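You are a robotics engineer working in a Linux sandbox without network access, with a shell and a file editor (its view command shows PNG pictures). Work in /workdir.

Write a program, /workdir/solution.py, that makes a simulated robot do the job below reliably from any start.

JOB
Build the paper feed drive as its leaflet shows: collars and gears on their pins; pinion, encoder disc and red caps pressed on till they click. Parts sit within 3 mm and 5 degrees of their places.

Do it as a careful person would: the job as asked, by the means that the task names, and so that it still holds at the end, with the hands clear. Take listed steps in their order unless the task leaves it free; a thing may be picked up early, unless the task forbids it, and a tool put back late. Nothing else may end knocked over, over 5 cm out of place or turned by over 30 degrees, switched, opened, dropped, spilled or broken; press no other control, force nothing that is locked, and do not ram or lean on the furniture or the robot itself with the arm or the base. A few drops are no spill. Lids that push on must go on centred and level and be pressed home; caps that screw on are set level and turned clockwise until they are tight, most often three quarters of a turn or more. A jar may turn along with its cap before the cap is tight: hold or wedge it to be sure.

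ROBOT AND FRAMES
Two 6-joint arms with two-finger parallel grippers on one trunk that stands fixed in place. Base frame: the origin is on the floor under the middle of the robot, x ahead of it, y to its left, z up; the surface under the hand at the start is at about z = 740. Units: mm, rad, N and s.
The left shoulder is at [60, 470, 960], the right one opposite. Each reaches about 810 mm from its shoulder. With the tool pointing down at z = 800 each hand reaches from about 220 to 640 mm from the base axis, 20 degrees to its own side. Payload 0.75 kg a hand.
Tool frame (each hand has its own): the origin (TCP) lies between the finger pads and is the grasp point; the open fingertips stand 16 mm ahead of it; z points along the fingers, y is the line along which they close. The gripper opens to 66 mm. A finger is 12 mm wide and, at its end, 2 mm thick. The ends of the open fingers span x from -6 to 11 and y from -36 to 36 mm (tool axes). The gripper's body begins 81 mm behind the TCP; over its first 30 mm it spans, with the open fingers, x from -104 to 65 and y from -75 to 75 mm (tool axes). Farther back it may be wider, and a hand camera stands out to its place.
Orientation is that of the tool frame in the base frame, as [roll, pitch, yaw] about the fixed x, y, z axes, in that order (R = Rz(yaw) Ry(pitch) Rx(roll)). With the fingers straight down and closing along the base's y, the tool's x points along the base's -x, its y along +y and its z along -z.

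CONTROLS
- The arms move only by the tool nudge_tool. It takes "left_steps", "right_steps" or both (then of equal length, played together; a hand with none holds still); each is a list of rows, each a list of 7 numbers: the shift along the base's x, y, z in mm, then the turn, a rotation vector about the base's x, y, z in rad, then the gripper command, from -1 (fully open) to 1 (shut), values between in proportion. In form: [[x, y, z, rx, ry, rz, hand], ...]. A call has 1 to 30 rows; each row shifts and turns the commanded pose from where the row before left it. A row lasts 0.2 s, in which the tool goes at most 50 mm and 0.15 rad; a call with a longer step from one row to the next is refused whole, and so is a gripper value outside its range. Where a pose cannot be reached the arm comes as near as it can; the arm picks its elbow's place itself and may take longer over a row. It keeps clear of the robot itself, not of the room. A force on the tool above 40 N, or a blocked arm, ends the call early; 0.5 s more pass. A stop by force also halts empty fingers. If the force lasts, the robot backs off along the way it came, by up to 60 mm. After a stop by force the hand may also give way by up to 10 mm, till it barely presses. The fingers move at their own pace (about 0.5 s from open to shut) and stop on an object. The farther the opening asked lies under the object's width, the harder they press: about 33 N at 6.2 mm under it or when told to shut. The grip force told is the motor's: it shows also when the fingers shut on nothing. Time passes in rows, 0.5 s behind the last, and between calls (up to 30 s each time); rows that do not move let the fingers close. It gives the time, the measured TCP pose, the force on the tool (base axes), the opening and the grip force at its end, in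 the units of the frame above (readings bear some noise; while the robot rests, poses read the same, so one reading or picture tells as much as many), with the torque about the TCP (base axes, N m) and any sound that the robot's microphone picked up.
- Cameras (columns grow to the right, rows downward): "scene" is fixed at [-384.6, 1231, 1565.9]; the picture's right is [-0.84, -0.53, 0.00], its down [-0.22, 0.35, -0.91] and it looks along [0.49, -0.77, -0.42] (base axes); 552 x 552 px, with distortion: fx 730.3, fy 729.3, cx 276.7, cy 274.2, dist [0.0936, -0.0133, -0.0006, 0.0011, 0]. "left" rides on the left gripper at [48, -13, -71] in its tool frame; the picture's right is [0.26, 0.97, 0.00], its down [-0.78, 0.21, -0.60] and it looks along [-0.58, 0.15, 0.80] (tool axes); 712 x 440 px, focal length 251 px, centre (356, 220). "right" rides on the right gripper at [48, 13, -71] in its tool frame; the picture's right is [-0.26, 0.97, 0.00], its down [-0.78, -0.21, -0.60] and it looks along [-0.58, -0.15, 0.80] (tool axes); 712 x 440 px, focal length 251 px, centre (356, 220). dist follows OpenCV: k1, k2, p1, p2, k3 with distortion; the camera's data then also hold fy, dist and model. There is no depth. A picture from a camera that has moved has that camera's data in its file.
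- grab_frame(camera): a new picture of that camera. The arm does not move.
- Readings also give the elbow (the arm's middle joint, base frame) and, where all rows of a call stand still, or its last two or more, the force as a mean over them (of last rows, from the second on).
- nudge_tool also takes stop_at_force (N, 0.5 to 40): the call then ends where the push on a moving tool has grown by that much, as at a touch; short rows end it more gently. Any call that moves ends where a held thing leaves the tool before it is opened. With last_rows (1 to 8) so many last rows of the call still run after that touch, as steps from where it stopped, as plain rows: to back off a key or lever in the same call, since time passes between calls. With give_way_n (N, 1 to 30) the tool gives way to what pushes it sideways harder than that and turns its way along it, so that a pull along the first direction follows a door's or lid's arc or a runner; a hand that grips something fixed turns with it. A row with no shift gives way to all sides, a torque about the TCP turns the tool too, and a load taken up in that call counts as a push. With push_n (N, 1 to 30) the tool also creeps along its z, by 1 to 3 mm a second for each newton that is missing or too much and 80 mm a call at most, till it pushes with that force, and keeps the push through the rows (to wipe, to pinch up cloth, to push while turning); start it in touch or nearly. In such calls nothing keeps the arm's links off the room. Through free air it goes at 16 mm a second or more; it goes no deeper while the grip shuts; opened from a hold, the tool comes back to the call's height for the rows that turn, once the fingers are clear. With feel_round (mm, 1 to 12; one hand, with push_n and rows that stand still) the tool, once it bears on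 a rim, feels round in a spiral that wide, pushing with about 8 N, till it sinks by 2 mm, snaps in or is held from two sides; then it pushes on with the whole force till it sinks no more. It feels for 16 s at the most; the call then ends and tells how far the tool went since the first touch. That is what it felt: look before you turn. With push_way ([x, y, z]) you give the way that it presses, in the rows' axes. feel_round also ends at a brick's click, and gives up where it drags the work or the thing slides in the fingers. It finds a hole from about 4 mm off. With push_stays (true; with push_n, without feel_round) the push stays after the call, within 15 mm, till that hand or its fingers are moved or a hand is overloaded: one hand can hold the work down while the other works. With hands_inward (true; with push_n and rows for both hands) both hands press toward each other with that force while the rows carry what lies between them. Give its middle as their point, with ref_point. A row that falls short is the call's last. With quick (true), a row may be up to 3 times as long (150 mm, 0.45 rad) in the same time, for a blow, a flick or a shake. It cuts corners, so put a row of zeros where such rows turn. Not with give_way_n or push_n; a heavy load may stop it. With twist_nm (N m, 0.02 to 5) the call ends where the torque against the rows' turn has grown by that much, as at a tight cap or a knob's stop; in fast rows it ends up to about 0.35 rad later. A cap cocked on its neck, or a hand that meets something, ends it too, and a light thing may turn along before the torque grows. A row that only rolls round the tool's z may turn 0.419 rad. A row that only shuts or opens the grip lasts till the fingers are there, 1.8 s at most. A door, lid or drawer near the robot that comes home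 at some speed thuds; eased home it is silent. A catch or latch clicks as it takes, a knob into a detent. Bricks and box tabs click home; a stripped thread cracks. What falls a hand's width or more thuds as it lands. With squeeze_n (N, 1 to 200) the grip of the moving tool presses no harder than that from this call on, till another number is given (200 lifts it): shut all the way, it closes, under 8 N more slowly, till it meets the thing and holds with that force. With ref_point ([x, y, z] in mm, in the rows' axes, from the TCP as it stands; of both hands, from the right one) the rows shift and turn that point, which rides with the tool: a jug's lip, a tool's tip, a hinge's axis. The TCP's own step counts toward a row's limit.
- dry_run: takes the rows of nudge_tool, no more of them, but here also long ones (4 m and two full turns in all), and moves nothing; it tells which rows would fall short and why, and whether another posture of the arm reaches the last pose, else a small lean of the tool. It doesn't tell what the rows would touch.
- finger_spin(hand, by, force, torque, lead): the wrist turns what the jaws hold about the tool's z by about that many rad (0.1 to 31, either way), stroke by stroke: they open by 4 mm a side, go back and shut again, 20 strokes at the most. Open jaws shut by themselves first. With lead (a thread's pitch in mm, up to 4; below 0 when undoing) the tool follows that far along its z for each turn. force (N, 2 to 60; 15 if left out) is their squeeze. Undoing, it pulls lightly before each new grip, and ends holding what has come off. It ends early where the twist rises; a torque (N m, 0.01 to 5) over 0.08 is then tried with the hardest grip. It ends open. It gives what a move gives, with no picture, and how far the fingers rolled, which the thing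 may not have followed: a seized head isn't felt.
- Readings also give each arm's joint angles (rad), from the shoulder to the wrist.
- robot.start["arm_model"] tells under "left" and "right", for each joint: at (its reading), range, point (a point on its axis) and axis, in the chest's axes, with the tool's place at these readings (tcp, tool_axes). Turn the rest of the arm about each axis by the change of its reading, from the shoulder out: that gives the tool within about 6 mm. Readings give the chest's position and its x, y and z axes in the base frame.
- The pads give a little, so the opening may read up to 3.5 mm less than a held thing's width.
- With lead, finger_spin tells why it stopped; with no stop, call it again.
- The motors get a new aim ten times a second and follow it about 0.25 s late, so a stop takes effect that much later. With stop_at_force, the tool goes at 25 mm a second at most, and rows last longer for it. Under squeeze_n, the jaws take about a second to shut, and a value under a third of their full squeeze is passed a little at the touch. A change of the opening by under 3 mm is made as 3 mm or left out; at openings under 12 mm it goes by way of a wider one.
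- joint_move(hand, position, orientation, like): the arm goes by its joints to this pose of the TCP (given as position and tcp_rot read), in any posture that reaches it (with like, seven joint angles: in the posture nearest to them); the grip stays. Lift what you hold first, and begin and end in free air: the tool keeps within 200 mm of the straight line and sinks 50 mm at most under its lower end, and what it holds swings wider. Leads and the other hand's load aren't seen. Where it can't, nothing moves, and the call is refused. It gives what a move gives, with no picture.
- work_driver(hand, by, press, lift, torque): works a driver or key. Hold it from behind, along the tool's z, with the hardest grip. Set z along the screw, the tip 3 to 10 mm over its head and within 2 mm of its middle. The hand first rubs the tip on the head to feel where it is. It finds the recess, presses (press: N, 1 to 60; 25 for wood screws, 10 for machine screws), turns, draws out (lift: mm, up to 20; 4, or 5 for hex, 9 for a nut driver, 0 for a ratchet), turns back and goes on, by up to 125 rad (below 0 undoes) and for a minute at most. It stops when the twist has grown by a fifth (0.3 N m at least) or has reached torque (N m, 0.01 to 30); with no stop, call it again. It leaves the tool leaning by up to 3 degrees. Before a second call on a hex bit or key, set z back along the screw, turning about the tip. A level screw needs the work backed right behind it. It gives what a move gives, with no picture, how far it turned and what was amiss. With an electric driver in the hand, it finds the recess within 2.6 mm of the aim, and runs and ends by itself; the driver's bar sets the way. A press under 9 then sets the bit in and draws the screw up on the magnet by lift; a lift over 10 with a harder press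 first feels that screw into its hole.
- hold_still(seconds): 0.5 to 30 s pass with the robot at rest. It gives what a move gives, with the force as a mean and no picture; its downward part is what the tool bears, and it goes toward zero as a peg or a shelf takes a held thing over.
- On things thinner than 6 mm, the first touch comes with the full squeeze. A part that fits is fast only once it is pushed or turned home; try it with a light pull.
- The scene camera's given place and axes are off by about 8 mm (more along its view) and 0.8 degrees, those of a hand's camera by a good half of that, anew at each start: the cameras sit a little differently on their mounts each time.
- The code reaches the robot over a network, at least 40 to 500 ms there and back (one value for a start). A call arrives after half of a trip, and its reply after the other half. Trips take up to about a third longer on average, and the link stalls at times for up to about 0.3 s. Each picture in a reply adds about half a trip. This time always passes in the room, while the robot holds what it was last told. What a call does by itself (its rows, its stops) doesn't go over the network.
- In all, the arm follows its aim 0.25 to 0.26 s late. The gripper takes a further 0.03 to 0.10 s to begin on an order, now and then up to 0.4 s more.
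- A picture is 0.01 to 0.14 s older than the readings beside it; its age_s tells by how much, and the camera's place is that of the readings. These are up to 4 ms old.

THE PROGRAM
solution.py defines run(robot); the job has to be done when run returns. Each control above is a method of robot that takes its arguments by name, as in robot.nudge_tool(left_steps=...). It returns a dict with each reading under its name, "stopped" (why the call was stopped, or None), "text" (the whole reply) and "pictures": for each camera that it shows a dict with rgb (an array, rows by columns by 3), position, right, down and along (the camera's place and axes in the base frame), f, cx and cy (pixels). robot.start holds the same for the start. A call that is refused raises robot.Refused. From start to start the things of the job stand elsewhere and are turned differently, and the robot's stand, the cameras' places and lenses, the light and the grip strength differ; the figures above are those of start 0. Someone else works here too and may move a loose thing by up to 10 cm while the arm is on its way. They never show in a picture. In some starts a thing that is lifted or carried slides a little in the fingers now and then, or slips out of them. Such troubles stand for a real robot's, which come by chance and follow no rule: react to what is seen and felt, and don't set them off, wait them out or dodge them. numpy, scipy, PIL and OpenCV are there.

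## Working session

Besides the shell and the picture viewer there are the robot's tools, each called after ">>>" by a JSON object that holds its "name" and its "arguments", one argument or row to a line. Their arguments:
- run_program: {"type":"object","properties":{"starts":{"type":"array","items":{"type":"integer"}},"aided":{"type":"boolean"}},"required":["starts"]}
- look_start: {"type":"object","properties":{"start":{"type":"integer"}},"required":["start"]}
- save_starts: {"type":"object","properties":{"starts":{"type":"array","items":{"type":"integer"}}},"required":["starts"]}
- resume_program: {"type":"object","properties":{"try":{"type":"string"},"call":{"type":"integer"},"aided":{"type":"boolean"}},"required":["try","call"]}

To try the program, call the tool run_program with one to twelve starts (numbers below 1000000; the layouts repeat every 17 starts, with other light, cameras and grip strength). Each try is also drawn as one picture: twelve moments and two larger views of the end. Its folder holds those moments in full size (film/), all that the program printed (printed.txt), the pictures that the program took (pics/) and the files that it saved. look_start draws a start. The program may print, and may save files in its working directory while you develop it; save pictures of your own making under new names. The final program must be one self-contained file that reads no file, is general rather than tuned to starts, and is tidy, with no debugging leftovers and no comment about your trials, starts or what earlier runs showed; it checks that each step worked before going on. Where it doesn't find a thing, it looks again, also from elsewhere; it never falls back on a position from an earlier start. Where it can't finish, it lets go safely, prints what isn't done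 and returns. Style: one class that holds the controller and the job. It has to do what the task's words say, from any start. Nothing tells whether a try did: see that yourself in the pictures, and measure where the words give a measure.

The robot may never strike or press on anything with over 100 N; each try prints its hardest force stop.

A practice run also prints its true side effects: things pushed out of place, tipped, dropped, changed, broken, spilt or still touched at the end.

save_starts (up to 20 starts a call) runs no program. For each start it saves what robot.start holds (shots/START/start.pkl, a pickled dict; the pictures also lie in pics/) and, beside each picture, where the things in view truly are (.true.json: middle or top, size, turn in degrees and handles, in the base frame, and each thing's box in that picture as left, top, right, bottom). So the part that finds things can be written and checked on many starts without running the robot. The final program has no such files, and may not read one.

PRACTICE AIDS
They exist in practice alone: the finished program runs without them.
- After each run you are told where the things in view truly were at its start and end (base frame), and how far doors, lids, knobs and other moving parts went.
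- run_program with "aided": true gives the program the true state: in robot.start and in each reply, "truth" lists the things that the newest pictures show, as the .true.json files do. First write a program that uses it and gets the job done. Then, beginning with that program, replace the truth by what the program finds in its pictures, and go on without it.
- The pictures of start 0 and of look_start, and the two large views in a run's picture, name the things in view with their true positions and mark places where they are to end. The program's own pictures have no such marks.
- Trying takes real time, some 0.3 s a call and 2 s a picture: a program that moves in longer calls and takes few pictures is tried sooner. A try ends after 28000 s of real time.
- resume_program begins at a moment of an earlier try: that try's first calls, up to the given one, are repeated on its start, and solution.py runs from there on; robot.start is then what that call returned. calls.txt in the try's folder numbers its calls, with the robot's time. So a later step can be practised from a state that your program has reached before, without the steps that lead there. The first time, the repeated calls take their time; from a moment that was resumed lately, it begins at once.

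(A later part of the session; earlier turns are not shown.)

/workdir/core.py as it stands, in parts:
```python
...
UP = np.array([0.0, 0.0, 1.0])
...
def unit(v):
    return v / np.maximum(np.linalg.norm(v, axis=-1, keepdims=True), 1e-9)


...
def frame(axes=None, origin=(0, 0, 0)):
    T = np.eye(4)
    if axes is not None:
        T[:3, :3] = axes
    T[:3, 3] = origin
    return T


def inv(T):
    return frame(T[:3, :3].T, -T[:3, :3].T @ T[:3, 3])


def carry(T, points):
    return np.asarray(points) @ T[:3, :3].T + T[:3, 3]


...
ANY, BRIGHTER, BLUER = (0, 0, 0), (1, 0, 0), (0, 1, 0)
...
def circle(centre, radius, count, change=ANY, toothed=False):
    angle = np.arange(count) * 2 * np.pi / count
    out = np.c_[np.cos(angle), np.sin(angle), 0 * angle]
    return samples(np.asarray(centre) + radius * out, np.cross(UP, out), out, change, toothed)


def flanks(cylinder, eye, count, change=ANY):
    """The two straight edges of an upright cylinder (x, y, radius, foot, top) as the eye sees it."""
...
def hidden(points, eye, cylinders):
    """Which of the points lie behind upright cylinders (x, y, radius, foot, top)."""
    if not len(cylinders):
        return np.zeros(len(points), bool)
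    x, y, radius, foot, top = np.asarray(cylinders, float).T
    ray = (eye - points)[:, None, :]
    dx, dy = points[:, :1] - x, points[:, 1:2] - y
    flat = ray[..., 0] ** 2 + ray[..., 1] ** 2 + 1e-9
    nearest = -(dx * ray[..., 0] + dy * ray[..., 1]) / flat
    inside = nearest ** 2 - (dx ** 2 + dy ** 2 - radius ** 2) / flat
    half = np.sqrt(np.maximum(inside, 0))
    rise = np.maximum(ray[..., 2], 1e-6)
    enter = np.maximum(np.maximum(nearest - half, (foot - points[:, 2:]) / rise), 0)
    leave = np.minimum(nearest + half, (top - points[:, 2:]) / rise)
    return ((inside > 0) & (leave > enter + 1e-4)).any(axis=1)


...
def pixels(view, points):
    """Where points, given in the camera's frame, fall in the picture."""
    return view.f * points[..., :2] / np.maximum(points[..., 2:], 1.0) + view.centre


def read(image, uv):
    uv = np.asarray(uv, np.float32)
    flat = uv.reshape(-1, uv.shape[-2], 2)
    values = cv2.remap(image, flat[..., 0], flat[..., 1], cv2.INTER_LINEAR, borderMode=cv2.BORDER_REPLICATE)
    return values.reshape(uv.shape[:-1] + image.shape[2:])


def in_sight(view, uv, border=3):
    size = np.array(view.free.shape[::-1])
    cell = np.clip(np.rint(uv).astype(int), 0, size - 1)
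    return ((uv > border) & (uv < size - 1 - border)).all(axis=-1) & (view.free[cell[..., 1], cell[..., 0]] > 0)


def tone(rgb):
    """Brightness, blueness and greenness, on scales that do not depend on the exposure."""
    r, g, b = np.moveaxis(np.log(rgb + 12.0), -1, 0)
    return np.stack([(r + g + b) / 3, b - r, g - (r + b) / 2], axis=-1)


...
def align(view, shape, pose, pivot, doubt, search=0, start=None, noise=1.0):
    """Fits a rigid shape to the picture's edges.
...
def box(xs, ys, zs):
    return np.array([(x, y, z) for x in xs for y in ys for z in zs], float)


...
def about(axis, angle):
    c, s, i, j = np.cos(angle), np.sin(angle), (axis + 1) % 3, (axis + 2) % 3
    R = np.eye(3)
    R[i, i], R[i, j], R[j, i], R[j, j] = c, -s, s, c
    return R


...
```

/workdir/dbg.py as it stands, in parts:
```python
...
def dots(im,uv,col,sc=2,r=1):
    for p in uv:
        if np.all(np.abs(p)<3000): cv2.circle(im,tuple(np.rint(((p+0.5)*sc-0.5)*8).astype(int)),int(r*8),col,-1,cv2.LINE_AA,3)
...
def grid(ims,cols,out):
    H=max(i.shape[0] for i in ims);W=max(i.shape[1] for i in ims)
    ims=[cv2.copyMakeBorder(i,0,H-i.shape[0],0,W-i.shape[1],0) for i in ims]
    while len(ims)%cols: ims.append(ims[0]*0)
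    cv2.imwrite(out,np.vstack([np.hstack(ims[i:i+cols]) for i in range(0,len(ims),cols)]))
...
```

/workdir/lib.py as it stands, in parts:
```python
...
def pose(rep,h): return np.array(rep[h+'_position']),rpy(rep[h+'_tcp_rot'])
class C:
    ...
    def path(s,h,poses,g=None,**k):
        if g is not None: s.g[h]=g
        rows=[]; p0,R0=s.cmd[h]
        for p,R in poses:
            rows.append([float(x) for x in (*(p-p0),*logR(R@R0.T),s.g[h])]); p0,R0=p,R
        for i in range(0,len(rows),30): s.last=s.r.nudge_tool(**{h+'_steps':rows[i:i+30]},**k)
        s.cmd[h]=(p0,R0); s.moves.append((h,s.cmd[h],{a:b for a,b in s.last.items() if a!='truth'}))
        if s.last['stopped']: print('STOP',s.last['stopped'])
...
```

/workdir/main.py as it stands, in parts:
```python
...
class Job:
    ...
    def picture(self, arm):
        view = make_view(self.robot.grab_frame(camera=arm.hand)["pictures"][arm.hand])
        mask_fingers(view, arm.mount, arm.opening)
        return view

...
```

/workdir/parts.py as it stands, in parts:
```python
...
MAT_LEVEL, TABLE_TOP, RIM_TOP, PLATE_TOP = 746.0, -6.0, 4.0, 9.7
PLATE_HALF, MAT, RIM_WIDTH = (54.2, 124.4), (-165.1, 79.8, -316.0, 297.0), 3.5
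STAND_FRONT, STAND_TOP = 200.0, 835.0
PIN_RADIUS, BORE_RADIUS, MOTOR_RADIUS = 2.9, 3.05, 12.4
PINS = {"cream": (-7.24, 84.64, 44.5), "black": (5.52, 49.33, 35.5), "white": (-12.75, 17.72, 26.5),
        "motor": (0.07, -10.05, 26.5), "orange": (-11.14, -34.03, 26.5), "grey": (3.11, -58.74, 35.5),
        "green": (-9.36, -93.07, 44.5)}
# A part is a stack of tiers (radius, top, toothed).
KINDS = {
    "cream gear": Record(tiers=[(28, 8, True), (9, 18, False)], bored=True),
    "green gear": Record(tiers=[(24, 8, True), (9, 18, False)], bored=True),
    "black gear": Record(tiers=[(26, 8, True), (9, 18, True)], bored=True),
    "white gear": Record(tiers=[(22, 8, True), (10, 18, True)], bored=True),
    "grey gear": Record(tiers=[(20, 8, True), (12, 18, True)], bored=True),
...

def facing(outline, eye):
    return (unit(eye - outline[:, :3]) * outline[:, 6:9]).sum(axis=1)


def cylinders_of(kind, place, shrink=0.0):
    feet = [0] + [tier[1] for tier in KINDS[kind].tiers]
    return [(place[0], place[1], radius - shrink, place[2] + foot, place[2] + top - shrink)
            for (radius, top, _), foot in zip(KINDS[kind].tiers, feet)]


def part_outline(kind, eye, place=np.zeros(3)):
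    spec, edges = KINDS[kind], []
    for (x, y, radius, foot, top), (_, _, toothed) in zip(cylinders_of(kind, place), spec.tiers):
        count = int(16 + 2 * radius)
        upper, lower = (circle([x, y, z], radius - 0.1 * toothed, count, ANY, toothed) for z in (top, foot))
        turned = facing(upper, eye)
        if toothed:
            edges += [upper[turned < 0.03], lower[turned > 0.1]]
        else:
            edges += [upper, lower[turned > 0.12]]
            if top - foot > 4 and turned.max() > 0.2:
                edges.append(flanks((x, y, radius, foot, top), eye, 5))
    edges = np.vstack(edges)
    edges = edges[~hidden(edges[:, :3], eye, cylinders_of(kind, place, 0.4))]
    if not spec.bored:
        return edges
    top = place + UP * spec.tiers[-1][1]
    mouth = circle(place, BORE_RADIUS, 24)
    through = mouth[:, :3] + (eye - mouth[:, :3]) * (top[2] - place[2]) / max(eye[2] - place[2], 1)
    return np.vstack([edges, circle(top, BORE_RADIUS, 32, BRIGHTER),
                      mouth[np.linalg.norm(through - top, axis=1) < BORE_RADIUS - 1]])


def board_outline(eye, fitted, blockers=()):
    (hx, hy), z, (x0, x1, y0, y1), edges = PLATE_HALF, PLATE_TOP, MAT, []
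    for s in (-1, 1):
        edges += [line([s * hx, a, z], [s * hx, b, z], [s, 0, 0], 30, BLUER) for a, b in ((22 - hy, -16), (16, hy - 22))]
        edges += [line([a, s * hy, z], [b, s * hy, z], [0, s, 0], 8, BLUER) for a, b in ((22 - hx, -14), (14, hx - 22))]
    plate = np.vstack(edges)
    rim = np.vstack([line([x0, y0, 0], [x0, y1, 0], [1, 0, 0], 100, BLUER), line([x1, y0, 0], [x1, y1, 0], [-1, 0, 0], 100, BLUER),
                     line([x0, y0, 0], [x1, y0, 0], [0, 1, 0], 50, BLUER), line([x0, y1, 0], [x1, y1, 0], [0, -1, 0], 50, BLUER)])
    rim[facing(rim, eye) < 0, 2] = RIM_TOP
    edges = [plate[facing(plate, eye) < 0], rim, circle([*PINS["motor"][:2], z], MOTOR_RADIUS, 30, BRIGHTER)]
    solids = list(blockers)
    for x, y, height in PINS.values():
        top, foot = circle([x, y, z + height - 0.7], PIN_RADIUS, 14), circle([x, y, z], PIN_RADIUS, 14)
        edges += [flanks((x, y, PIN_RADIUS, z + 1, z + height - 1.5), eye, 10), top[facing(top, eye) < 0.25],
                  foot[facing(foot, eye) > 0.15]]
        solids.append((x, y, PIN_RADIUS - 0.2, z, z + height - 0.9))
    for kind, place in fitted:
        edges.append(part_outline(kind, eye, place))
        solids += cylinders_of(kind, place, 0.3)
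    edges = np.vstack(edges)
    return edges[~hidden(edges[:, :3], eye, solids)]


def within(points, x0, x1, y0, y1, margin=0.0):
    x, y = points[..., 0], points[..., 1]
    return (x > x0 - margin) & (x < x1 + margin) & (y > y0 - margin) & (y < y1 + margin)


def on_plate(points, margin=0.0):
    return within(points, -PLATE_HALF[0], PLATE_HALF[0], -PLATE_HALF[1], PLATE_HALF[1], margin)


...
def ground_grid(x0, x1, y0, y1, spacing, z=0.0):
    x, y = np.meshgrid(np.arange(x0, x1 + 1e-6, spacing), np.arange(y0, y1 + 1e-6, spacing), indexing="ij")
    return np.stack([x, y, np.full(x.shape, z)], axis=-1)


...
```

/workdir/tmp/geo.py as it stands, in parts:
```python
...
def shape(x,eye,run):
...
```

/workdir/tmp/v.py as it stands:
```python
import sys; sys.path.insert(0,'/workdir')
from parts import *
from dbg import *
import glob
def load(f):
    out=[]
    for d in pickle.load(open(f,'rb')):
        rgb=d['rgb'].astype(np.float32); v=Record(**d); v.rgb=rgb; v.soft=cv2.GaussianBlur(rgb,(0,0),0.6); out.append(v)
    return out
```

View /workdir/tmp/a.png

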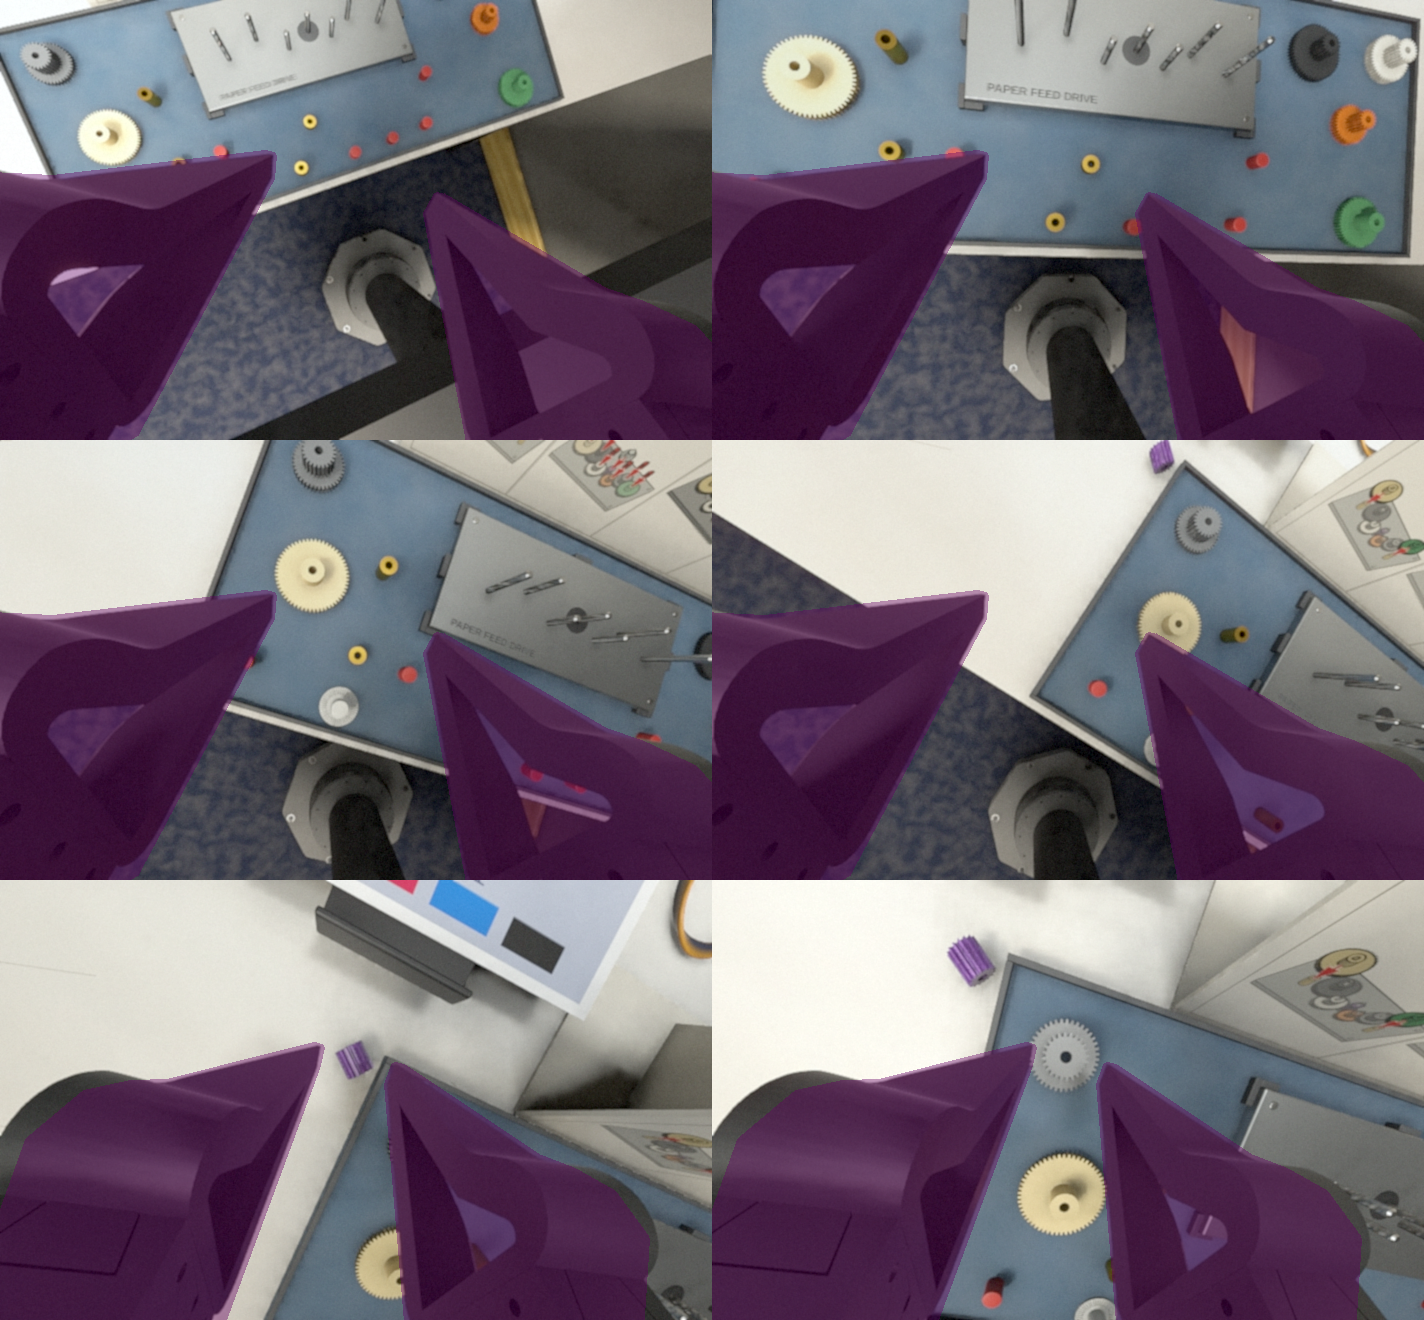

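```bash
cd /workdir && cat >> tmp/v.py <<'E'
TR=pickle.load(open('/workdir/tmp/truth.pkl','rb'))
def truth_parts(v,start):
    o=TR[start%17][0]
    return [(t['name'],np.r_[np.array(t['centre'][:2])-o[:2],t['foot_top_z'][0]-746],t['tilt']) for t in (v.truth or []) if t['name'] in KINDS]
def silhouette(v,kind,pose,shape=None):
    m=np.zeros(v.free.shape,np.uint8)
    for x,y,r,a,b in cylinders_of(kind,np.zeros(3)):
        P=np.vstack([circle([0,0,z],r,32)[:,:3] for z in (a,b)]); C=carry(v.pose@pose,P)
        if C[:,2].min()<20: return m
        cv2.fillConvexPoly(m,cv2.convexHull(np.rint(pixels(v,C)*8).astype(np.int32)),1,8,3)
    return m
def mat_colour(v):
    g=ground_grid(*MAT,6).reshape(-1,3); g=g[~on_plate(g,10)]; C=carry(v.pose,g); uv=pixels(v,C); k=in_sight(v,uv)&(C[:,2]>30)
    return np.median(read(v.soft,uv[k][None])[0],0) if k.sum()>30 else None
E
python3 - <<'E'
import sys; sys.path.insert(0,'/workdir/tmp')
from v import *
from collections import defaultdict
S=defaultdict(list); 
for f in sorted(glob.glob('runs/016_start*/views.pkl')):
    st=int(f.split('start')[1].split('/')[0]); V=load(f); M=[]
    for v in V:
        m=mat_colour(v)
        if m is None: continue
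        M.append(m); t0=tone(m); T=tone(v.soft)
        for k,p,tl in truth_parts(v,st):
            if tl: continue
            s=cv2.erode(silhouette(v,k,frame(None,p)),np.ones((5,5),np.uint8))&v.free
            if s.sum()>30: S[k].append((T[s>0]-t0)[np.random.randint(0,s.sum(),30)])
        for name,g in (('plate',ground_grid(-45,45,-110,110,5,10)),('table',ground_grid(-150,80,320,420,5,-6)),('mat',ground_grid(-160,75,-310,290,5,0))):
            g=g.reshape(-1,3); g=g[~on_plate(g,10)] if name=='mat' else g
            C=carry(v.pose,g); uv=pixels(v,C); k=in_sight(v,uv)&(C[:,2]>30)
            if k.sum()>30: S[name].append((read(T,uv[k][None])[0]-t0)[np.random.randint(0,k.sum(),30)])
    M=np.array(M); print(st,M.min(0),M.max(0))
for k,x in S.items():
    x=np.vstack(x); print(f'{k:14s}',len(x),*[np.percentile(x[:,i],[2,10,50,90,98]) for i in range(3)])
pickle.dump(dict(S),open('tmp/colours.pkl','wb'))
cols={'cream gear':(150,200,210),'green gear':(0,160,0),'black gear':(0,0,0),'white gear':(255,200,200),'grey gear':(128,128,128),'orange gear':(0,128,255),'motor pinion':(200,0,160),'tall collar':(0,160,160),'short collar':(0,200,200),'retaining cap':(0,0,220),'encoder disc':(255,255,0),'plate':(80,40,0),'table':(255,0,255),'mat':(255,100,0)}
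ims=[]
for a,b,rx,ry in ((1,2,(-2.6,.6),(-1.2,.9)),(1,0,(-2.6,.6),(-1.4,1.2))):
    im=np.full((600,750,3),255,np.uint8)
    for k,x in S.items():
        x=np.vstack(x)[::2]; dots(im,np.c_[(x[:,a]-rx[0])/(rx[1]-rx[0])*750,600-(x[:,b]-ry[0])/(ry[1]-ry[0])*600],cols[k],1,0.9)
    ims.append(im)
grid(ims,2,'tmp/a.png')
E
```

```text
34 [51.56 63.78 71.49] [ 90.04 106.38 116.57]
35 [55.23 65.22 76.58] [ 73.69  87.88 102.73]
37 [63.   75.65 85.96] [ 92.51 113.97 128.23]
39 [49.56 60.83 74.29] [60.91 76.06 93.15]
40 [47.12 58.9  65.79] [72.87 86.47 95.43]
41 [42.58 53.71 61.58] [65.47 77.94 87.76]
42 [51.29 64.35 80.87] [ 79.88 101.92 128.67]
43 [60.05 75.67 95.76] [ 82.54 101.71 129.97]
45 [62.68 74.13 88.4 ] [ 86.94 104.08 130.79]
47 [48.53 59.18 75.78] [ 63.11  78.12 102.71]
48 [58.64 73.37 84.68] [100.28 118.27 130.62]
50 [45.53 53.43 57.12] [68.29 81.26 93.66]
white gear     3720 [-0.71 -0.02  0.7   0.93  1.03] [-0.49 -0.46 -0.41 -0.36 -0.3 ] [-0.03 -0.01  0.    0.02  0.03]
black gear     4230 [-1.74 -1.3  -0.67 -0.1   0.26] [-0.42 -0.38 -0.33 -0.27 -0.12] [-0.06 -0.04 -0.02  0.    0.02]
short collar   6570 [-1.62 -1.15 -0.4   0.48  0.87] [-1.67 -1.51 -1.25 -0.73 -0.32] [-0.04  0.06  0.26  0.35  0.39]
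cream gear     3900 [-0.68  0.14  0.77  0.95  1.02] [-0.94 -0.77 -0.68 -0.51 -0.4 ] [0.02 0.06 0.08 0.11 0.14]
tall collar    5700 [-1.61 -1.11 -0.5   0.47  0.77] [-1.71 -1.51 -1.2  -0.76 -0.34] [-0.06  0.08  0.27  0.35  0.4 ]
orange gear    3420 [-1.28 -0.8  -0.18  0.18  0.38] [-2.31 -2.13 -1.7  -1.15 -0.79] [-0.29 -0.12 -0.    0.15  0.2 ]
grey gear      3300 [-1.28 -0.85  0.18  0.52  0.62] [-0.37 -0.33 -0.3  -0.25 -0.12] [-0.04 -0.03 -0.01 -0.    0.01]
motor pinion   3360 [-1.62 -1.42 -0.42  0.4   0.57] [-0.27 -0.2  -0.13  0.01  0.08] [-0.75 -0.6  -0.45 -0.28 -0.14]
encoder disc   3930 [-0.35 -0.1   0.54  0.83  0.94] [-0.42 -0.4  -0.36 -0.33 -0.29] [-0.02 -0.01 -0.    0.01  0.02]
retaining cap  12630 [-1.31 -1.06 -0.11  0.24  0.38] [-1.67 -1.55 -1.3  -1.   -0.46] [-0.59 -0.55 -0.46 -0.36 -0.12]
plate          5850 [-0.57 -0.15  0.4   0.71  0.86] [-0.41 -0.37 -0.34 -0.3  -0.28] [-0.03 -0.02 -0.01  0.01  0.01]
table          3630 [-0.13  0.81  1.01  1.14  1.16] [-0.45 -0.42 -0.38 -0.29 -0.26] [-0.03 -0.02 -0.    0.01  0.03]
mat            6390 [-0.84 -0.29  0.01  0.24  0.78] [-1.18 -0.37  0.01  0.07  0.1 ] [-0.15 -0.02 -0.    0.02  0.29]
green gear     2970 [-1.05 -0.55 -0.08  0.14  0.35] [-0.32 -0.28 -0.21 -0.17 -0.12] [0.22 0.32 0.45 0.51 0.57]
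```

View /workdir/tmp/a.png

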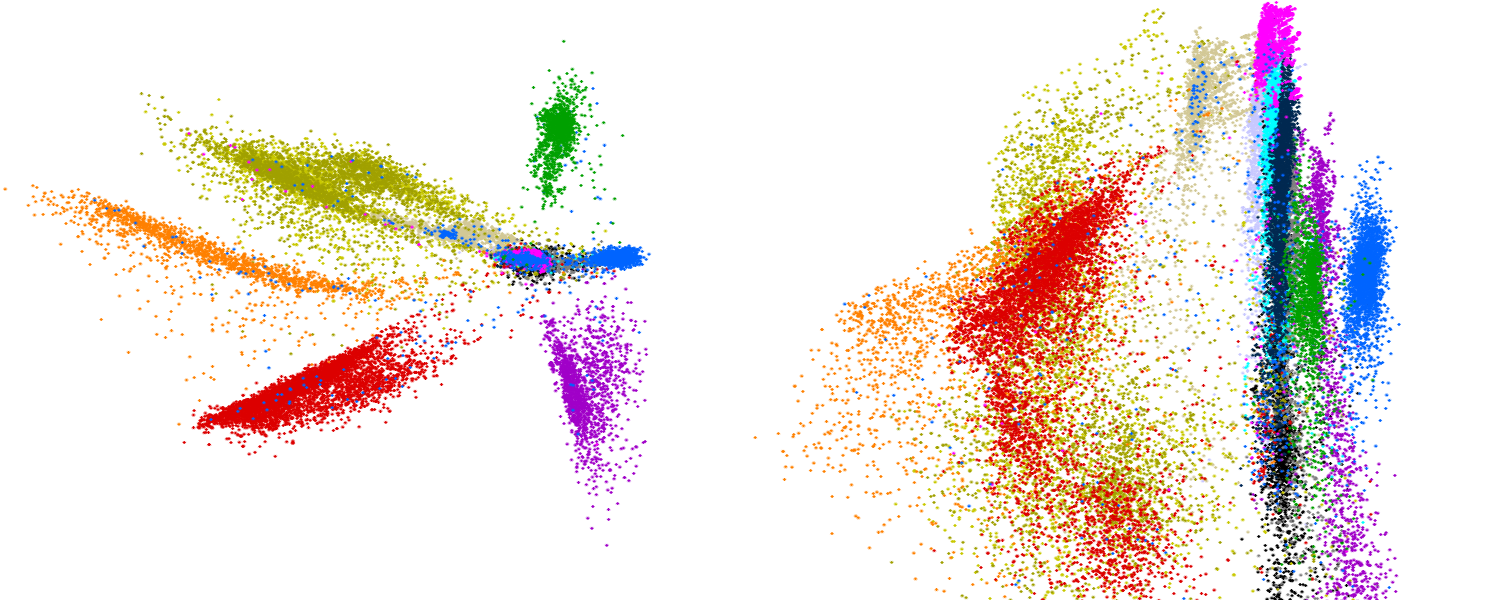

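```bash
cd /workdir && cp parts.py old/parts1.py && cp main.py old/main1.py && cp core.py old/core1.py && python3 - <<'E'
import re
s=open('core.py').read()
old=s[s.index("    rise = np.maximum(ray[..., 2], 1e-6)"):s.index("    return ((inside > 0)")]
new='''    ends = (np.array([foot, top])[:, None] - points[:, 2:]) / (ray[..., 2] + 1e-9)
    enter = np.maximum(np.maximum(nearest - half, ends.min(axis=0)), 0)
    leave = np.minimum(nearest + half, ends.max(axis=0))
'''
s=s.replace(old,new); open('core.py','w').write(s)
s=open('parts.py').read()
old=s[s.index("# A part is a stack"):s.index("def facing")]
new='''# A part is a stack of tiers (radius, top, toothed); a bored one is open at both ends, the others only below.
KINDS = {
    "cream gear": Record(tiers=[(28, 8, True), (9, 18, False)], colour="yellow", bored=True),
    "green gear": Record(tiers=[(24, 8, True), (9, 18, False)], colour="green", bored=True),
    "black gear": Record(tiers=[(26, 8, True), (9, 18, True)], colour="plain", bored=True),
    "white gear": Record(tiers=[(22, 8, True), (10, 18, True)], colour="plain", bored=True),
    "grey gear": Record(tiers=[(20, 8, True), (12, 18, True)], colour="plain", bored=True),
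    "orange gear": Record(tiers=[(18, 8, True), (8, 18, True)], colour="orange", bored=True),
    "motor pinion": Record(tiers=[(8, 18, True)], colour="purple", bored=True),
    "tall collar": Record(tiers=[(7, 18, False)], colour="yellow", bored=True),
    "short collar": Record(tiers=[(7, 9, False)], colour="yellow", bored=True),
    "retaining cap": Record(tiers=[(6.25, 12, False)], colour="red", bored=False),
    "encoder disc": Record(tiers=[(16.1, 2, False), (6.8, 14, False)], colour="plain", bored=False),
}
HUES = {"green": (45, 110), "yellow": (135, 175), "orange": (171, 198), "red": (196, 235), "purple": (255, 322)}


'''
s=s.replace(old,new)
old=s[s.index("def part_outline"):s.index("def board_outline")]
new='''def height_of(kind):
    return KINDS[kind].tiers[-1][1]


def part_outline(kind, eye, place=np.zeros(3)):
    spec, edges = KINDS[kind], []
    for (x, y, radius, foot, top), (_, _, toothed) in zip(cylinders_of(kind, place), spec.tiers):
        for z, in_front in ((top, eye[2] > top), (foot, eye[2] < foot)):
            rim = circle([x, y, z], radius - 0.1 * toothed, int(16 + 2 * radius), ANY, toothed)
            turned = facing(rim, eye)
            edges.append(rim[turned < (0.03 if toothed else 2)] if in_front else rim[turned > 0.11])
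        if top - foot > 4 and turned.max() > (0.85 if toothed else 0.2):
            edges.append(flanks((x, y, radius + 0.6 * toothed, foot, top), eye, 5))
    edges = np.vstack(edges)
    edges = edges[~hidden(edges[:, :3], eye, cylinders_of(kind, place + UP * 0.2, 0.5))]
    near, far = place + UP * height_of(kind), place
    if eye[2] < far[2]:
        near, far = far, near
    elif eye[2] < near[2] or not spec.bored:
        return edges
    mouth = circle(far, BORE_RADIUS, 24)
    through = mouth[:, :3] + (eye - mouth[:, :3]) * (near[2] - far[2]) / (eye[2] - far[2])
    return np.vstack([edges, circle(near, BORE_RADIUS, 32, BRIGHTER),
                      mouth[np.linalg.norm(through - near, axis=1) < (BORE_RADIUS - 1) * spec.bored]])


'''
s=s.replace(old,new)
s+='''

# ---------------------------------------------------------------- finding parts

def floor_at(point):
    return PLATE_TOP if on_plate(point) else 0.0 if within(point, *MAT) else TABLE_TOP


def middle_of(part):
    return carry(part.pose, UP * height_of(part.kind) / 2)


def upright(part):
    return part.pose[2, 2] > 0.95


@lru_cache(maxsize=None)
def skins(kind, margin=0.0):
    """For each tier of a part, points on rings round it."""
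    return [np.vstack([circle(UP * z, radius + margin, 24)[:, :3] for z in np.linspace(foot - margin, top + margin, 3)])
            for _, _, radius, foot, top in cylinders_of(kind, np.zeros(3))]


def cover(view, solids):
    """The pixels that convex solids, each given by its points in the board frame, take up in the picture."""
    mask = np.zeros_like(view.free)
    for solid in solids:
        points = carry(view.pose, solid)
        if points[:, 2].max() > 20:
            points[:, 2] = np.maximum(points[:, 2], 20)
            cv2.fillConvexPoly(mask, cv2.convexHull(np.rint(pixels(view, points) * 8).astype(np.int32)), 1, 8, 3)
    return mask > 0


def silhouette(view, part, margin=0.0):
    return cover(view, [carry(part.pose, skin) for skin in skins(part.kind, margin)])


def ground_under(view, uv, z):
    """Where the rays through these pixels meet a level of the board frame."""
    camera = inv(view.pose)
    rays = np.concatenate([(uv - view.centre) / view.f, np.ones(uv.shape[:-1] + (1,))], axis=-1) @ camera[:3, :3].T
    return camera[:3, 3] + rays * (z - camera[2, 3]) / np.minimum(rays[..., 2:], -0.05)


def sort_colours(view, white):
    """For each colour of the kit, the pixels that have it and the pixels where it would stand out."""
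    shade = tone(view.soft) - white
    depth, hue = np.hypot(shade[..., 1], shade[..., 2]), np.degrees(np.arctan2(shade[..., 2], shade[..., 1])) % 360
    (hx, hy), (x0, x1, y0, y1), free = PLATE_HALF, MAT, view.free > 0
    ground = ground_under(view, np.moveaxis(np.indices(free.shape)[::-1], 0, -1), 0.0)
    fixed = [box((-hx - 8, hx + 8), (-hy - 8, hy + 8), (0, PLATE_TOP))]
    fixed += [box((x - 4, x + 4), (y - 4, y + 4), (0, PLATE_TOP + height + 1)) for x, y, height in PINS.values()]
    masks = {name: ((depth > 0.17) & (hue > low) & (hue < high), free) for name, (low, high) in HUES.items()}
    masks["plain"] = (depth < 0.18, free & within(ground, *MAT, -4) & ~cover(view, fixed))
    return masks


def mat_tone(view):
    """The colour of the mat in this picture, or None if too little of it shows."""
    points = ground_grid(*MAT, 6).reshape(-1, 3)
    points = carry(view.pose, points[~on_plate(points, 10)])
    uv = pixels(view, points)
    uv = uv[in_sight(view, uv) & (points[:, 2] > 30)]
    if len(uv) < 100:
        return None
    shade = tone(read(view.soft, uv))
    return np.median(shade[shade[:, 1] > np.percentile(shade[:, 1], 85) - 0.15], axis=0)


def match(view, part):
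    """How much of a part's place is in sight, and how much of that, and of the space round it, has its colour."""
    has, tells = view.colours[KINDS[part.kind].colour]
    inside = silhouette(view, part)
    around = silhouette(view, part, 3.5) & ~silhouette(view, part, 1.2) & tells
    points = carry(view.pose @ part.pose, np.vstack(skins(part.kind)))
    framed = (points[:, 2] > 30) & (np.abs(pixels(view, points) - view.centre) < view.centre).all(axis=1)
    return Record(seen=framed.mean() * (inside & tells).sum() / (inside.sum() + 1),
                  fill=(inside & tells & has).sum() / ((inside & tells).sum() + 1),
                  spill=(around & has).sum() / (around.sum() + 1))


def fit_part(view, kind, pose, reach=3.0):
    """Fits a part that rests near this pose to the picture; it may shift, and turn if it lies on its side."""
    pivot, axes = UP * height_of(kind) / 2, np.kron(np.eye(2), pose[:3, :3])
    doubt = axes.T @ np.diag(np.array([reach, reach, 0.2, 1e-3, 1e-3, 1e-3 if abs(pose[2, 2]) > 0.95 else 0.3]) ** 2) @ axes
    span = view.f * 2.5 * reach / carry(view.pose @ pose, pivot)[2]
    fit = align(view, lambda eye: part_outline(kind, eye), view.pose @ pose, pivot, doubt, search=int(np.clip(span, 6, 25)))
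    part = Record(kind=kind, pose=inv(view.pose) @ fit.pose, fit=fit)
    part.match = match(view, part)
    part.score = (fit.support + part.match.fill - 1.5 * part.match.spill) / 2
    return part


def resting_poses(kind, ground):
    """The ways in which a part may rest with its middle on a ray; ground(z) is the ray's point at a level."""
    radius, half = KINDS[kind].tiers[0][0], height_of(kind) / 2
    floor = floor_at(ground(half))
    if len(KINDS[kind].tiers) > 1:
        return [frame(None, ground(floor + 6) - UP * 6)]
    lying = [about(2, yaw) @ about(1, np.pi / 2) for yaw in np.arange(4) * np.pi / 4]
    return [frame(None, ground(floor + half) - UP * half)] + [
        frame(axes, ground(floor + radius - 0.3) - axes[:, 2] * half) for axes in lying]


def new_parts(view, known):
    """The parts that show in the picture beside the known ones."""
    explained, found = np.zeros(view.free.shape, bool), []
    for part in known:
        explained |= silhouette(view, part, 2.0)
    eye = inv(view.pose)[:3, 3]
    for colour, (has, tells) in view.colours.items():
        blobs = cv2.morphologyEx((has & tells & ~explained).astype(np.uint8), cv2.MORPH_OPEN, np.ones((3, 3), np.uint8))
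        _, _, boxes, centres = cv2.connectedComponentsWithStats(blobs)
        for area, centre in zip(boxes[1:, 4], centres[1:]):
            spot = ground_under(view, centre, 6.0)
            if area < 40 or not within(spot, *WORK_AREA) or unit(eye - spot)[2] < 0.6:
                continue
            fits = []
            for kind in (kind for kind in KINDS if KINDS[kind].colour == colour):
                for pose in resting_poses(kind, lambda z: ground_under(view, centre, z)):
                    if 0.45 < area / (silhouette(view, Record(kind=kind, pose=pose)).sum() + 1) < 1.6:
                        fits.append(fit_part(view, kind, pose))
            if fits:
                best = max(fits, key=lambda part: part.score + 0.04 * upright(part))
                best.all = fits
                found.append(best)
    return found
'''
s=s.replace("STAND_FRONT, STAND_TOP = 200.0, 835.0","WORK_AREA, STAND_FRONT, STAND_TOP = (-190, 130, -430, 430), 200.0, 835.0")
open('parts.py','w').write(s)
E
cat > tmp/det.py <<'E'
import sys; sys.path.insert(0,'/workdir/tmp')
from v import *
import time
rows=[]; t0=time.time(); n=0
for f in sorted(glob.glob('runs/016_start*/views.pkl')):
    st=int(f.split('start')[1].split('/')[0]); V=load(f)
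    for i,v in enumerate(V):
        if i and np.array_equal(v.rgb,V[i-1].rgb): continue
        m=mat_tone(v)
        if m is not None: white=m-[0,0.36,0]
        v.colours=sort_colours(v,white); n+=1
        T=[(k,p,tl) for k,p,tl in truth_parts(v,st)]
        for p in new_parts(v,[]):
            c=middle_of(p); d=[np.linalg.norm(c[:2]-t[1][:2]) for t in T]; j=int(np.argmin(d)) if T else None
            tk=T[j][0] if T and d[j]<12 else None
            alt=max([q.score for q in p.all if q.kind!=p.kind or upright(q)!=upright(p)],default=0)
            rows.append(dict(st=st,i=i,kind=p.kind,up=upright(p),c=c,tk=tk,tl=T[j][2] if tk else None,d=(c[:2]-T[j][1][:2]) if tk else None,score=p.score,sup=p.fit.support,alt=alt,**vars(p.match),pose=p.pose))
print((time.time()-t0)/n,'s per view')
pickle.dump(rows,open('tmp/det.pkl','wb'))
E
python3 tmp/det.py; cat > tmp/det2.py <<'E'
import pickle,numpy as np
np.set_printoptions(precision=2,suppress=True,linewidth=170)
R=pickle.load(open('tmp/det.pkl','rb'))
for k in sorted({r['kind'] for r in R}):
    G=[r for r in R if r['kind']==k and r['tk']==k and r['up']==(r['tl']==0) and r['seen']>0.8]
    print(f'{k:14s}',len(G),'score',np.percentile([r['score'] for r in G],[0,5,50]),'sup',np.percentile([r['sup'] for r in G],[0,5,50]),'fill',np.percentile([r['fill'] for r in G],[0,5,50]),'err',np.percentile([np.linalg.norm(r['d']) for r in G],[50,95,100]),'margin',np.percentile([r['score']-r['alt'] for r in G],[0,5,50]))
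for r in R:
    if not(r['tk']==r['kind'] and r['up']==(r['tl']==0)) and not (r['tk'] is None and r['kind']=='retaining cap' and r['up']) and r['score']>0.45: print(r['st'],r['i'],r['kind'],r['up'],r['c'],r['tk'],*[f'{k} {r[k]:.2f}' for k in ('score','alt','sup','seen','fill','spill')])
E
python3 tmp/det2.py
```

```text
0.6399744414778613 s per view
black gear     58 score [0.65 0.69 0.77] sup [0.4  0.47 0.61] fill [0.79 0.82 0.92] err [1.07 1.86 2.86] margin [0.   0.02 0.31]
cream gear     51 score [0.7  0.74 0.78] sup [0.52 0.54 0.61] fill [0.7  0.89 0.95] err [0.89 2.13 2.72] margin [0.7  0.74 0.78]
encoder disc   63 score [0.82 0.86 0.9 ] sup [0.66 0.73 0.81] fill [0.91 0.94 0.99] err [0.82 2.44 3.  ] margin [0.35 0.38 0.45]
green gear     47 score [0.72 0.73 0.78] sup [0.48 0.54 0.62] fill [0.85 0.9  0.94] err [0.8  2.04 3.24] margin [0.72 0.73 0.78]
grey gear      54 score [0.66 0.68 0.78] sup [0.38 0.41 0.63] fill [0.88 0.89 0.93] err [1.14 2.44 2.61] margin [0.01 0.02 0.16]
motor pinion   65 score [0.76 0.83 0.9 ] sup [0.63 0.73 0.89] fill [0.74 0.79 0.92] err [1.02 2.13 3.44] margin [0.12 0.18 0.26]
orange gear    57 score [0.43 0.73 0.83] sup [0.32 0.55 0.73] fill [0.57 0.8  0.93] err [0.81 2.13 8.71] margin [0.43 0.73 0.83]
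retaining cap  253 score [0.84 0.89 0.95] sup [0.74 0.87 0.97] fill [0.77 0.85 0.95] err [0.84 2.21 3.96] margin [-0.    0.03  0.16]
short collar   127 score [0.4  0.82 0.9 ] sup [0.23 0.84 0.96] fill [0.55 0.7  0.85] err [0.9  2.25 3.36] margin [0.01 0.04 0.16]
tall collar    98 score [0.78 0.84 0.89] sup [0.77 0.91 0.96] fill [0.69 0.72 0.82] err [1.02 2.27 3.14] margin [0.   0.01 0.11]
white gear     61 score [0.69 0.74 0.8 ] sup [0.4  0.52 0.63] fill [0.91 0.95 0.98] err [0.93 2.12 2.2 ] margin [0.02 0.05 0.14]
34 0 white gear True [ -58.92 -177.42    9.02] black gear score 0.71 alt 0.71 sup 0.63 seen 1.00 fill 0.97 spill 0.12
34 2 encoder disc True [ 32.76 253.42   7.02] grey gear score 0.55 alt 0.43 sup 0.56 seen 0.67 fill 0.92 spill 0.25
34 6 short collar False [-115.84  270.49    6.69] short collar score 0.67 alt 0.00 sup 0.63 seen 0.70 fill 0.74 spill 0.03
34 7 encoder disc True [ 35.64 253.31   7.01] grey gear score 0.46 alt 0.32 sup 0.43 seen 0.61 fill 1.00 spill 0.33
34 14 grey gear True [ -64.97 -187.37    9.  ] None score 0.49 alt 0.29 sup 0.23 seen 0.63 fill 0.76 spill 0.00
35 0 short collar True [-149.43   25.46    4.5 ] tall collar score 0.88 alt 0.87 sup 0.84 seen 0.99 fill 0.91 spill 0.00
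35 0 white gear True [  11.17 -176.43    9.02] black gear score 0.80 alt 0.78 sup 0.74 seen 0.94 fill 0.97 spill 0.08
35 2 short collar True [-150.01   25.08    4.51] tall collar score 0.89 alt 0.87 sup 0.82 seen 1.00 fill 0.96 spill 0.00
35 2 black gear True [ 22.43 181.49   9.02] cream gear score 0.51 alt 0.29 sup 0.52 seen 0.58 fill 0.60 spill 0.06
35 9 tall collar True [  6.03 170.57   9.03] None score 0.74 alt 0.73 sup 0.97 seen 0.26 fill 0.76 spill 0.17
35 14 grey gear True [  18.77 -174.48    8.99] black gear score 0.70 alt 0.33 sup 0.44 seen 0.52 fill 0.97 spill 0.01
35 17 short collar True [-150.32   26.27    4.51] tall collar score 0.89 alt 0.88 sup 0.92 seen 0.90 fill 0.87 spill 0.00
37 0 encoder disc True [-102.8   160.43    6.99] grey gear score 0.58 alt 0.00 sup 0.50 seen 0.59 fill 0.94 spill 0.19
37 3 short collar True [-136.53  237.35    4.51] tall collar score 0.88 alt 0.86 sup 0.86 seen 1.00 fill 0.91 spill 0.00
37 6 short collar False [121.9 115.3   0.7] None score 0.57 alt 0.47 sup 0.64 seen 1.00 fill 0.77 spill 0.18
37 6 short collar False [ 18.88 202.62   6.7 ] None score 0.59 alt 0.49 sup 0.52 seen 0.49 fill 0.96 spill 0.20
37 9 tall collar True [  3.66 175.94   9.03] None score 0.56 alt 0.54 sup 0.64 seen 0.64 fill 0.82 spill 0.23
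37 16 tall collar False [127.7  -78.81   0.72] None score 0.51 alt 0.38 sup 0.71 seen 0.68 fill 0.83 spill 0.35
39 0 short collar True [-12.32 250.59   4.5 ] tall collar score 0.92 alt 0.91 sup 0.88 seen 0.90 fill 0.96 spill 0.00
39 0 white gear True [ -54.55 -190.44    9.02] black gear score 0.79 alt 0.72 sup 0.71 seen 1.00 fill 0.96 spill 0.06
39 2 short collar True [-151.76  -19.36    4.51] tall collar score 0.70 alt 0.62 sup 0.68 seen 0.41 fill 0.93 spill 0.13
39 5 tall collar False [ 43.96 185.02   6.69] None score 0.70 alt 0.63 sup 0.81 seen 0.41 fill 0.92 spill 0.22
39 5 short collar True [-16.8  244.17   4.52] tall collar score 0.65 alt 0.61 sup 0.80 seen 0.40 fill 0.88 spill 0.25
39 9 tall collar False [ 133.41 -118.7     0.7 ] None score 0.58 alt 0.47 sup 0.46 seen 0.73 fill 0.76 spill 0.04
39 9 short collar True [-152.93  -11.74    4.5 ] tall collar score 0.87 alt 0.87 sup 0.81 seen 0.99 fill 0.98 spill 0.03
39 14 grey gear True [ -61.57 -200.11    9.  ] None score 0.48 alt 0.25 sup 0.24 seen 0.60 fill 0.76 spill 0.02
40 0 white gear True [-115.35 -257.79    9.02] black gear score 0.75 alt 0.73 sup 0.71 seen 1.00 fill 0.97 spill 0.13
40 2 short collar False [-179.26 -125.72    0.67] None score 0.57 alt 0.36 sup 0.55 seen 0.60 fill 0.88 spill 0.19
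40 3 short collar False [-84.31 126.52   6.71] short collar score 0.61 alt 0.00 sup 0.47 seen 0.50 fill 0.82 spill 0.04
40 3 short collar True [-118.35  241.91    4.51] tall collar score 0.93 alt 0.91 sup 0.95 seen 1.00 fill 0.92 spill 0.00
40 9 short collar True [ 139.04 -110.42   -1.48] None score 0.72 alt 0.70 sup 0.87 seen 0.45 fill 0.95 spill 0.25
41 0 short collar False [ 130.07 -150.37    0.71] None score 0.59 alt 0.55 sup 0.70 seen 0.99 fill 0.81 spill 0.21
41 0 tall collar False [135.43  78.61   0.71] None score 0.52 alt 0.49 sup 0.52 seen 1.00 fill 0.53 spill 0.01
41 5 tall collar True [-91.52 180.03   9.03] short collar score 0.86 alt 0.83 sup 0.99 seen 0.54 fill 0.73 spill 0.00
41 5 encoder disc True [ 34.35 257.45   7.01] grey gear score 0.57 alt 0.00 sup 0.44 seen 0.42 fill 1.00 spill 0.20
41 8 short collar False [-88.95 176.96   6.7 ] short collar score 0.59 alt 0.00 sup 0.43 seen 0.63 fill 0.77 spill 0.02
41 9 short collar False [128.25 -92.83   0.71] None score 0.54 alt 0.52 sup 0.61 seen 1.00 fill 0.83 spill 0.24
41 9 retaining cap False [127.81  90.86  -0.05] None score 0.61 alt 0.37 sup 0.65 seen 0.73 fill 0.63 spill 0.04
41 11 grey gear True [ -49.21 -187.76    8.98] black gear score 0.56 alt 0.33 sup 0.23 seen 0.51 fill 0.91 spill 0.01
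41 15 grey gear True [ -48.05 -188.44    8.99] black gear score 0.62 alt 0.29 sup 0.37 seen 0.50 fill 0.96 spill 0.06
41 16 tall collar True [127.31 -71.04   2.98] None score 0.49 alt 0.49 sup 0.27 seen 1.00 fill 0.88 spill 0.12
42 0 short collar True [-91.66  31.68   4.5 ] tall collar score 0.91 alt 0.91 sup 0.84 seen 0.99 fill 0.99 spill 0.00
42 0 tall collar True [-152.23  119.31    9.  ] short collar score 0.99 alt 0.98 sup 0.98 seen 0.99 fill 0.99 spill 0.00
42 0 encoder disc True [  20.61 -183.83    7.04] white gear score 0.47 alt 0.00 sup 0.32 seen 0.43 fill 0.70 spill 0.05
42 0 white gear True [ -44.81 -236.03    9.02] black gear score 0.76 alt 0.70 sup 0.65 seen 1.00 fill 0.96 spill 0.06
42 2 tall collar False [-184.31 -129.46    0.7 ] None score 0.49 alt 0.36 sup 0.50 seen 0.86 fill 0.92 spill 0.29
42 2 encoder disc True [ 33.97 255.12   7.04] grey gear score 0.58 alt 0.35 sup 0.39 seen 0.41 fill 0.98 spill 0.14
42 7 white gear True [ 38.32 255.51   8.98] grey gear score 0.68 alt 0.66 sup 0.51 seen 0.83 fill 0.84 spill 0.00
42 11 grey gear True [ -40.51 -232.61    9.  ] black gear score 0.59 alt 0.55 sup 0.31 seen 0.78 fill 0.94 spill 0.05
42 14 tall collar False [-182.55 -387.64    0.7 ] None score 0.52 alt 0.50 sup 0.35 seen 0.78 fill 0.96 spill 0.18
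42 15 grey gear True [  31.91 -185.74    8.99] white gear score 0.72 alt 0.71 sup 0.65 seen 1.00 fill 1.00 spill 0.14
43 3 short collar True [-146.69  206.28    4.51] tall collar score 0.92 alt 0.89 sup 0.94 seen 1.00 fill 0.90 spill 0.00
43 9 short collar True [  4.63 173.26   4.52] None score 0.61 alt 0.60 sup 0.73 seen 0.41 fill 0.81 spill 0.21
43 9 white gear True [ -51.64 -187.94    8.99] black gear score 0.56 alt 0.35 sup 0.35 seen 0.59 fill 0.95 spill 0.12
43 11 grey gear True [ -49.06 -188.42    8.99] black gear score 0.56 alt 0.31 sup 0.25 seen 0.50 fill 0.92 spill 0.04
43 15 grey gear True [  16.39 -186.9     9.  ] None score 0.50 alt 0.44 sup 0.44 seen 0.64 fill 0.59 spill 0.02
45 2 short collar False [ 26.46 182.68   6.74] cream gear score 0.68 alt 0.46 sup 0.92 seen 0.21 fill 0.99 spill 0.36
45 2 short collar False [-179.85 -129.67    0.67] None score 0.60 alt 0.30 sup 0.56 seen 0.62 fill 0.83 spill 0.13
45 2 black gear True [ 22.45 182.21   9.03] cream gear score 0.59 alt 0.44 sup 0.49 seen 0.35 fill 0.78 spill 0.06
45 5 short collar True [-104.61  365.56   -1.48] tall collar score 0.94 alt 0.93 sup 0.92 seen 1.00 fill 0.97 spill 0.00
45 11 grey gear True [-142.74 -120.61    9.  ] white gear score 0.46 alt 0.41 sup 0.40 seen 0.82 fill 0.78 spill 0.17
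47 0 short collar True [ 123.74 -159.02   -1.51] None score 0.54 alt 0.55 sup 0.49 seen 0.99 fill 0.84 spill 0.16
47 0 short collar True [-80.75  31.45   4.5 ] tall collar score 0.94 alt 0.91 sup 0.92 seen 0.99 fill 0.95 spill 0.00
47 0 white gear True [ -55.23 -191.41    9.01] black gear score 0.77 alt 0.76 sup 0.67 seen 1.00 fill 0.96 spill 0.06
47 0 encoder disc True [ 42.63 257.73   7.  ] grey gear score 0.62 alt 0.00 sup 0.39 seen 0.53 fill 0.96 spill 0.07
47 7 short collar False [101.43 116.48   0.72] None score 0.52 alt 0.31 sup 0.61 seen 1.00 fill 0.48 spill 0.04
47 7 white gear True [ 39.21 257.18   8.99] grey gear score 0.69 alt 0.68 sup 0.57 seen 0.60 fill 0.81 spill 0.00
47 9 tall collar False [ 128.51 -111.73    0.7 ] None score 0.54 alt 0.40 sup 0.53 seen 1.00 fill 0.79 spill 0.16
47 9 short collar True [-79.07  40.05   4.5 ] tall collar score 0.90 alt 0.88 sup 0.86 seen 0.99 fill 0.97 spill 0.02
47 12 encoder disc True [-113.7  -112.75    7.01] white gear score 0.51 alt 0.00 sup 0.51 seen 0.51 fill 1.00 spill 0.32
47 15 white gear True [ -60.1  -188.81    9.01] black gear score 0.59 alt 0.51 sup 0.39 seen 0.38 fill 0.92 spill 0.08
48 2 short collar True [-146.48   51.79    4.5 ] tall collar score 0.99 alt 0.94 sup 0.99 seen 1.00 fill 0.99 spill 0.00
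48 7 tall collar False [-32.45 238.73   6.7 ] None score 0.52 alt 0.26 sup 0.64 seen 0.62 fill 0.90 spill 0.34
48 13 white gear True [  28.55 -193.23    9.01] black gear score 0.70 alt 0.70 sup 0.65 seen 1.00 fill 1.00 spill 0.16
50 0 tall collar False [ 128.65 -137.36    0.7 ] None score 0.58 alt 0.50 sup 0.46 seen 1.00 fill 0.82 spill 0.08
50 0 tall collar False [-185.8  -261.98    0.68] None score 0.57 alt 0.49 sup 0.42 seen 0.66 fill 0.93 spill 0.15
50 2 tall collar False [-184.6  -127.13    0.69] None score 0.64 alt 0.57 sup 0.60 seen 0.62 fill 0.90 spill 0.15
50 3 tall collar False [-187.65  -29.82    0.72] None score 0.84 alt 0.47 sup 0.71 seen 0.50 fill 1.00 spill 0.02
50 4 short collar True [-142.95  264.24    4.5 ] tall collar score 0.91 alt 0.87 sup 0.91 seen 1.00 fill 0.90 spill 0.00
50 9 short collar False [129.31 -81.66   0.71] None score 0.60 alt 0.53 sup 0.68 seen 1.00 fill 0.83 spill 0.20
50 9 motor pinion False [-148.96   34.45    7.68] motor pinion score 0.67 alt 0.34 sup 0.54 seen 1.00 fill 0.82 spill 0.01
```

```bash
cd /workdir && python3 - <<'E'
import sys; sys.path.insert(0,'/workdir/tmp')
from v import *
from parts import silhouette
from collections import defaultdict
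S=defaultdict(list)
for f in sorted(glob.glob('runs/016_start*/views.pkl')):
    st=int(f.split('start')[1].split('/')[0]); V=load(f)
    for v in V:
        m=mat_tone(v)
        if m is None: continue
        B=tone(v.soft)[...,0]
        for k,p,tl in truth_parts(v,st):
            if KINDS[k].colour!='plain': continue
            P=Record(kind=k,pose=frame(None,p)); s=silhouette(v,P); fr=v.free>0
            if s.sum()<300 or (s&fr).sum()<0.85*s.sum(): continue
            ring=silhouette(v,P,8)&~silhouette(v,P,2)&fr
            S[k].append((np.median(B[s&fr])-m[0],np.median(B[s&fr])-np.median(B[ring]),np.percentile(B[s&fr],70)-np.percentile(B[ring],60)))
for k,x in S.items():
    x=np.array(x); print(f'{k:14s}',len(x),*[np.percentile(x[:,i],[0,5,50,95,100]) for i in range(3)])
E
```

```text
white gear     106 [-0.08  0.24  0.7   0.87  1.01] [-0.    0.3   0.69  0.8   0.99] [0.06 0.67 0.77 0.84 1.02]
black gear     105 [-1.38 -0.94 -0.7  -0.13  0.05] [-1.15 -0.78 -0.62 -0.07  0.02] [-0.78 -0.73 -0.58 -0.01  0.09]
grey gear      90 [-0.61 -0.25  0.17  0.41  0.45] [-0.61 -0.41  0.01  0.27  0.39] [-0.66 -0.05  0.13  0.33  0.45]
encoder disc   104 [-0.12  0.35  0.51  0.81  0.83] [-0.08  0.39  0.57  0.7   0.74] [-0.06  0.52  0.64  0.77  0.81]
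```

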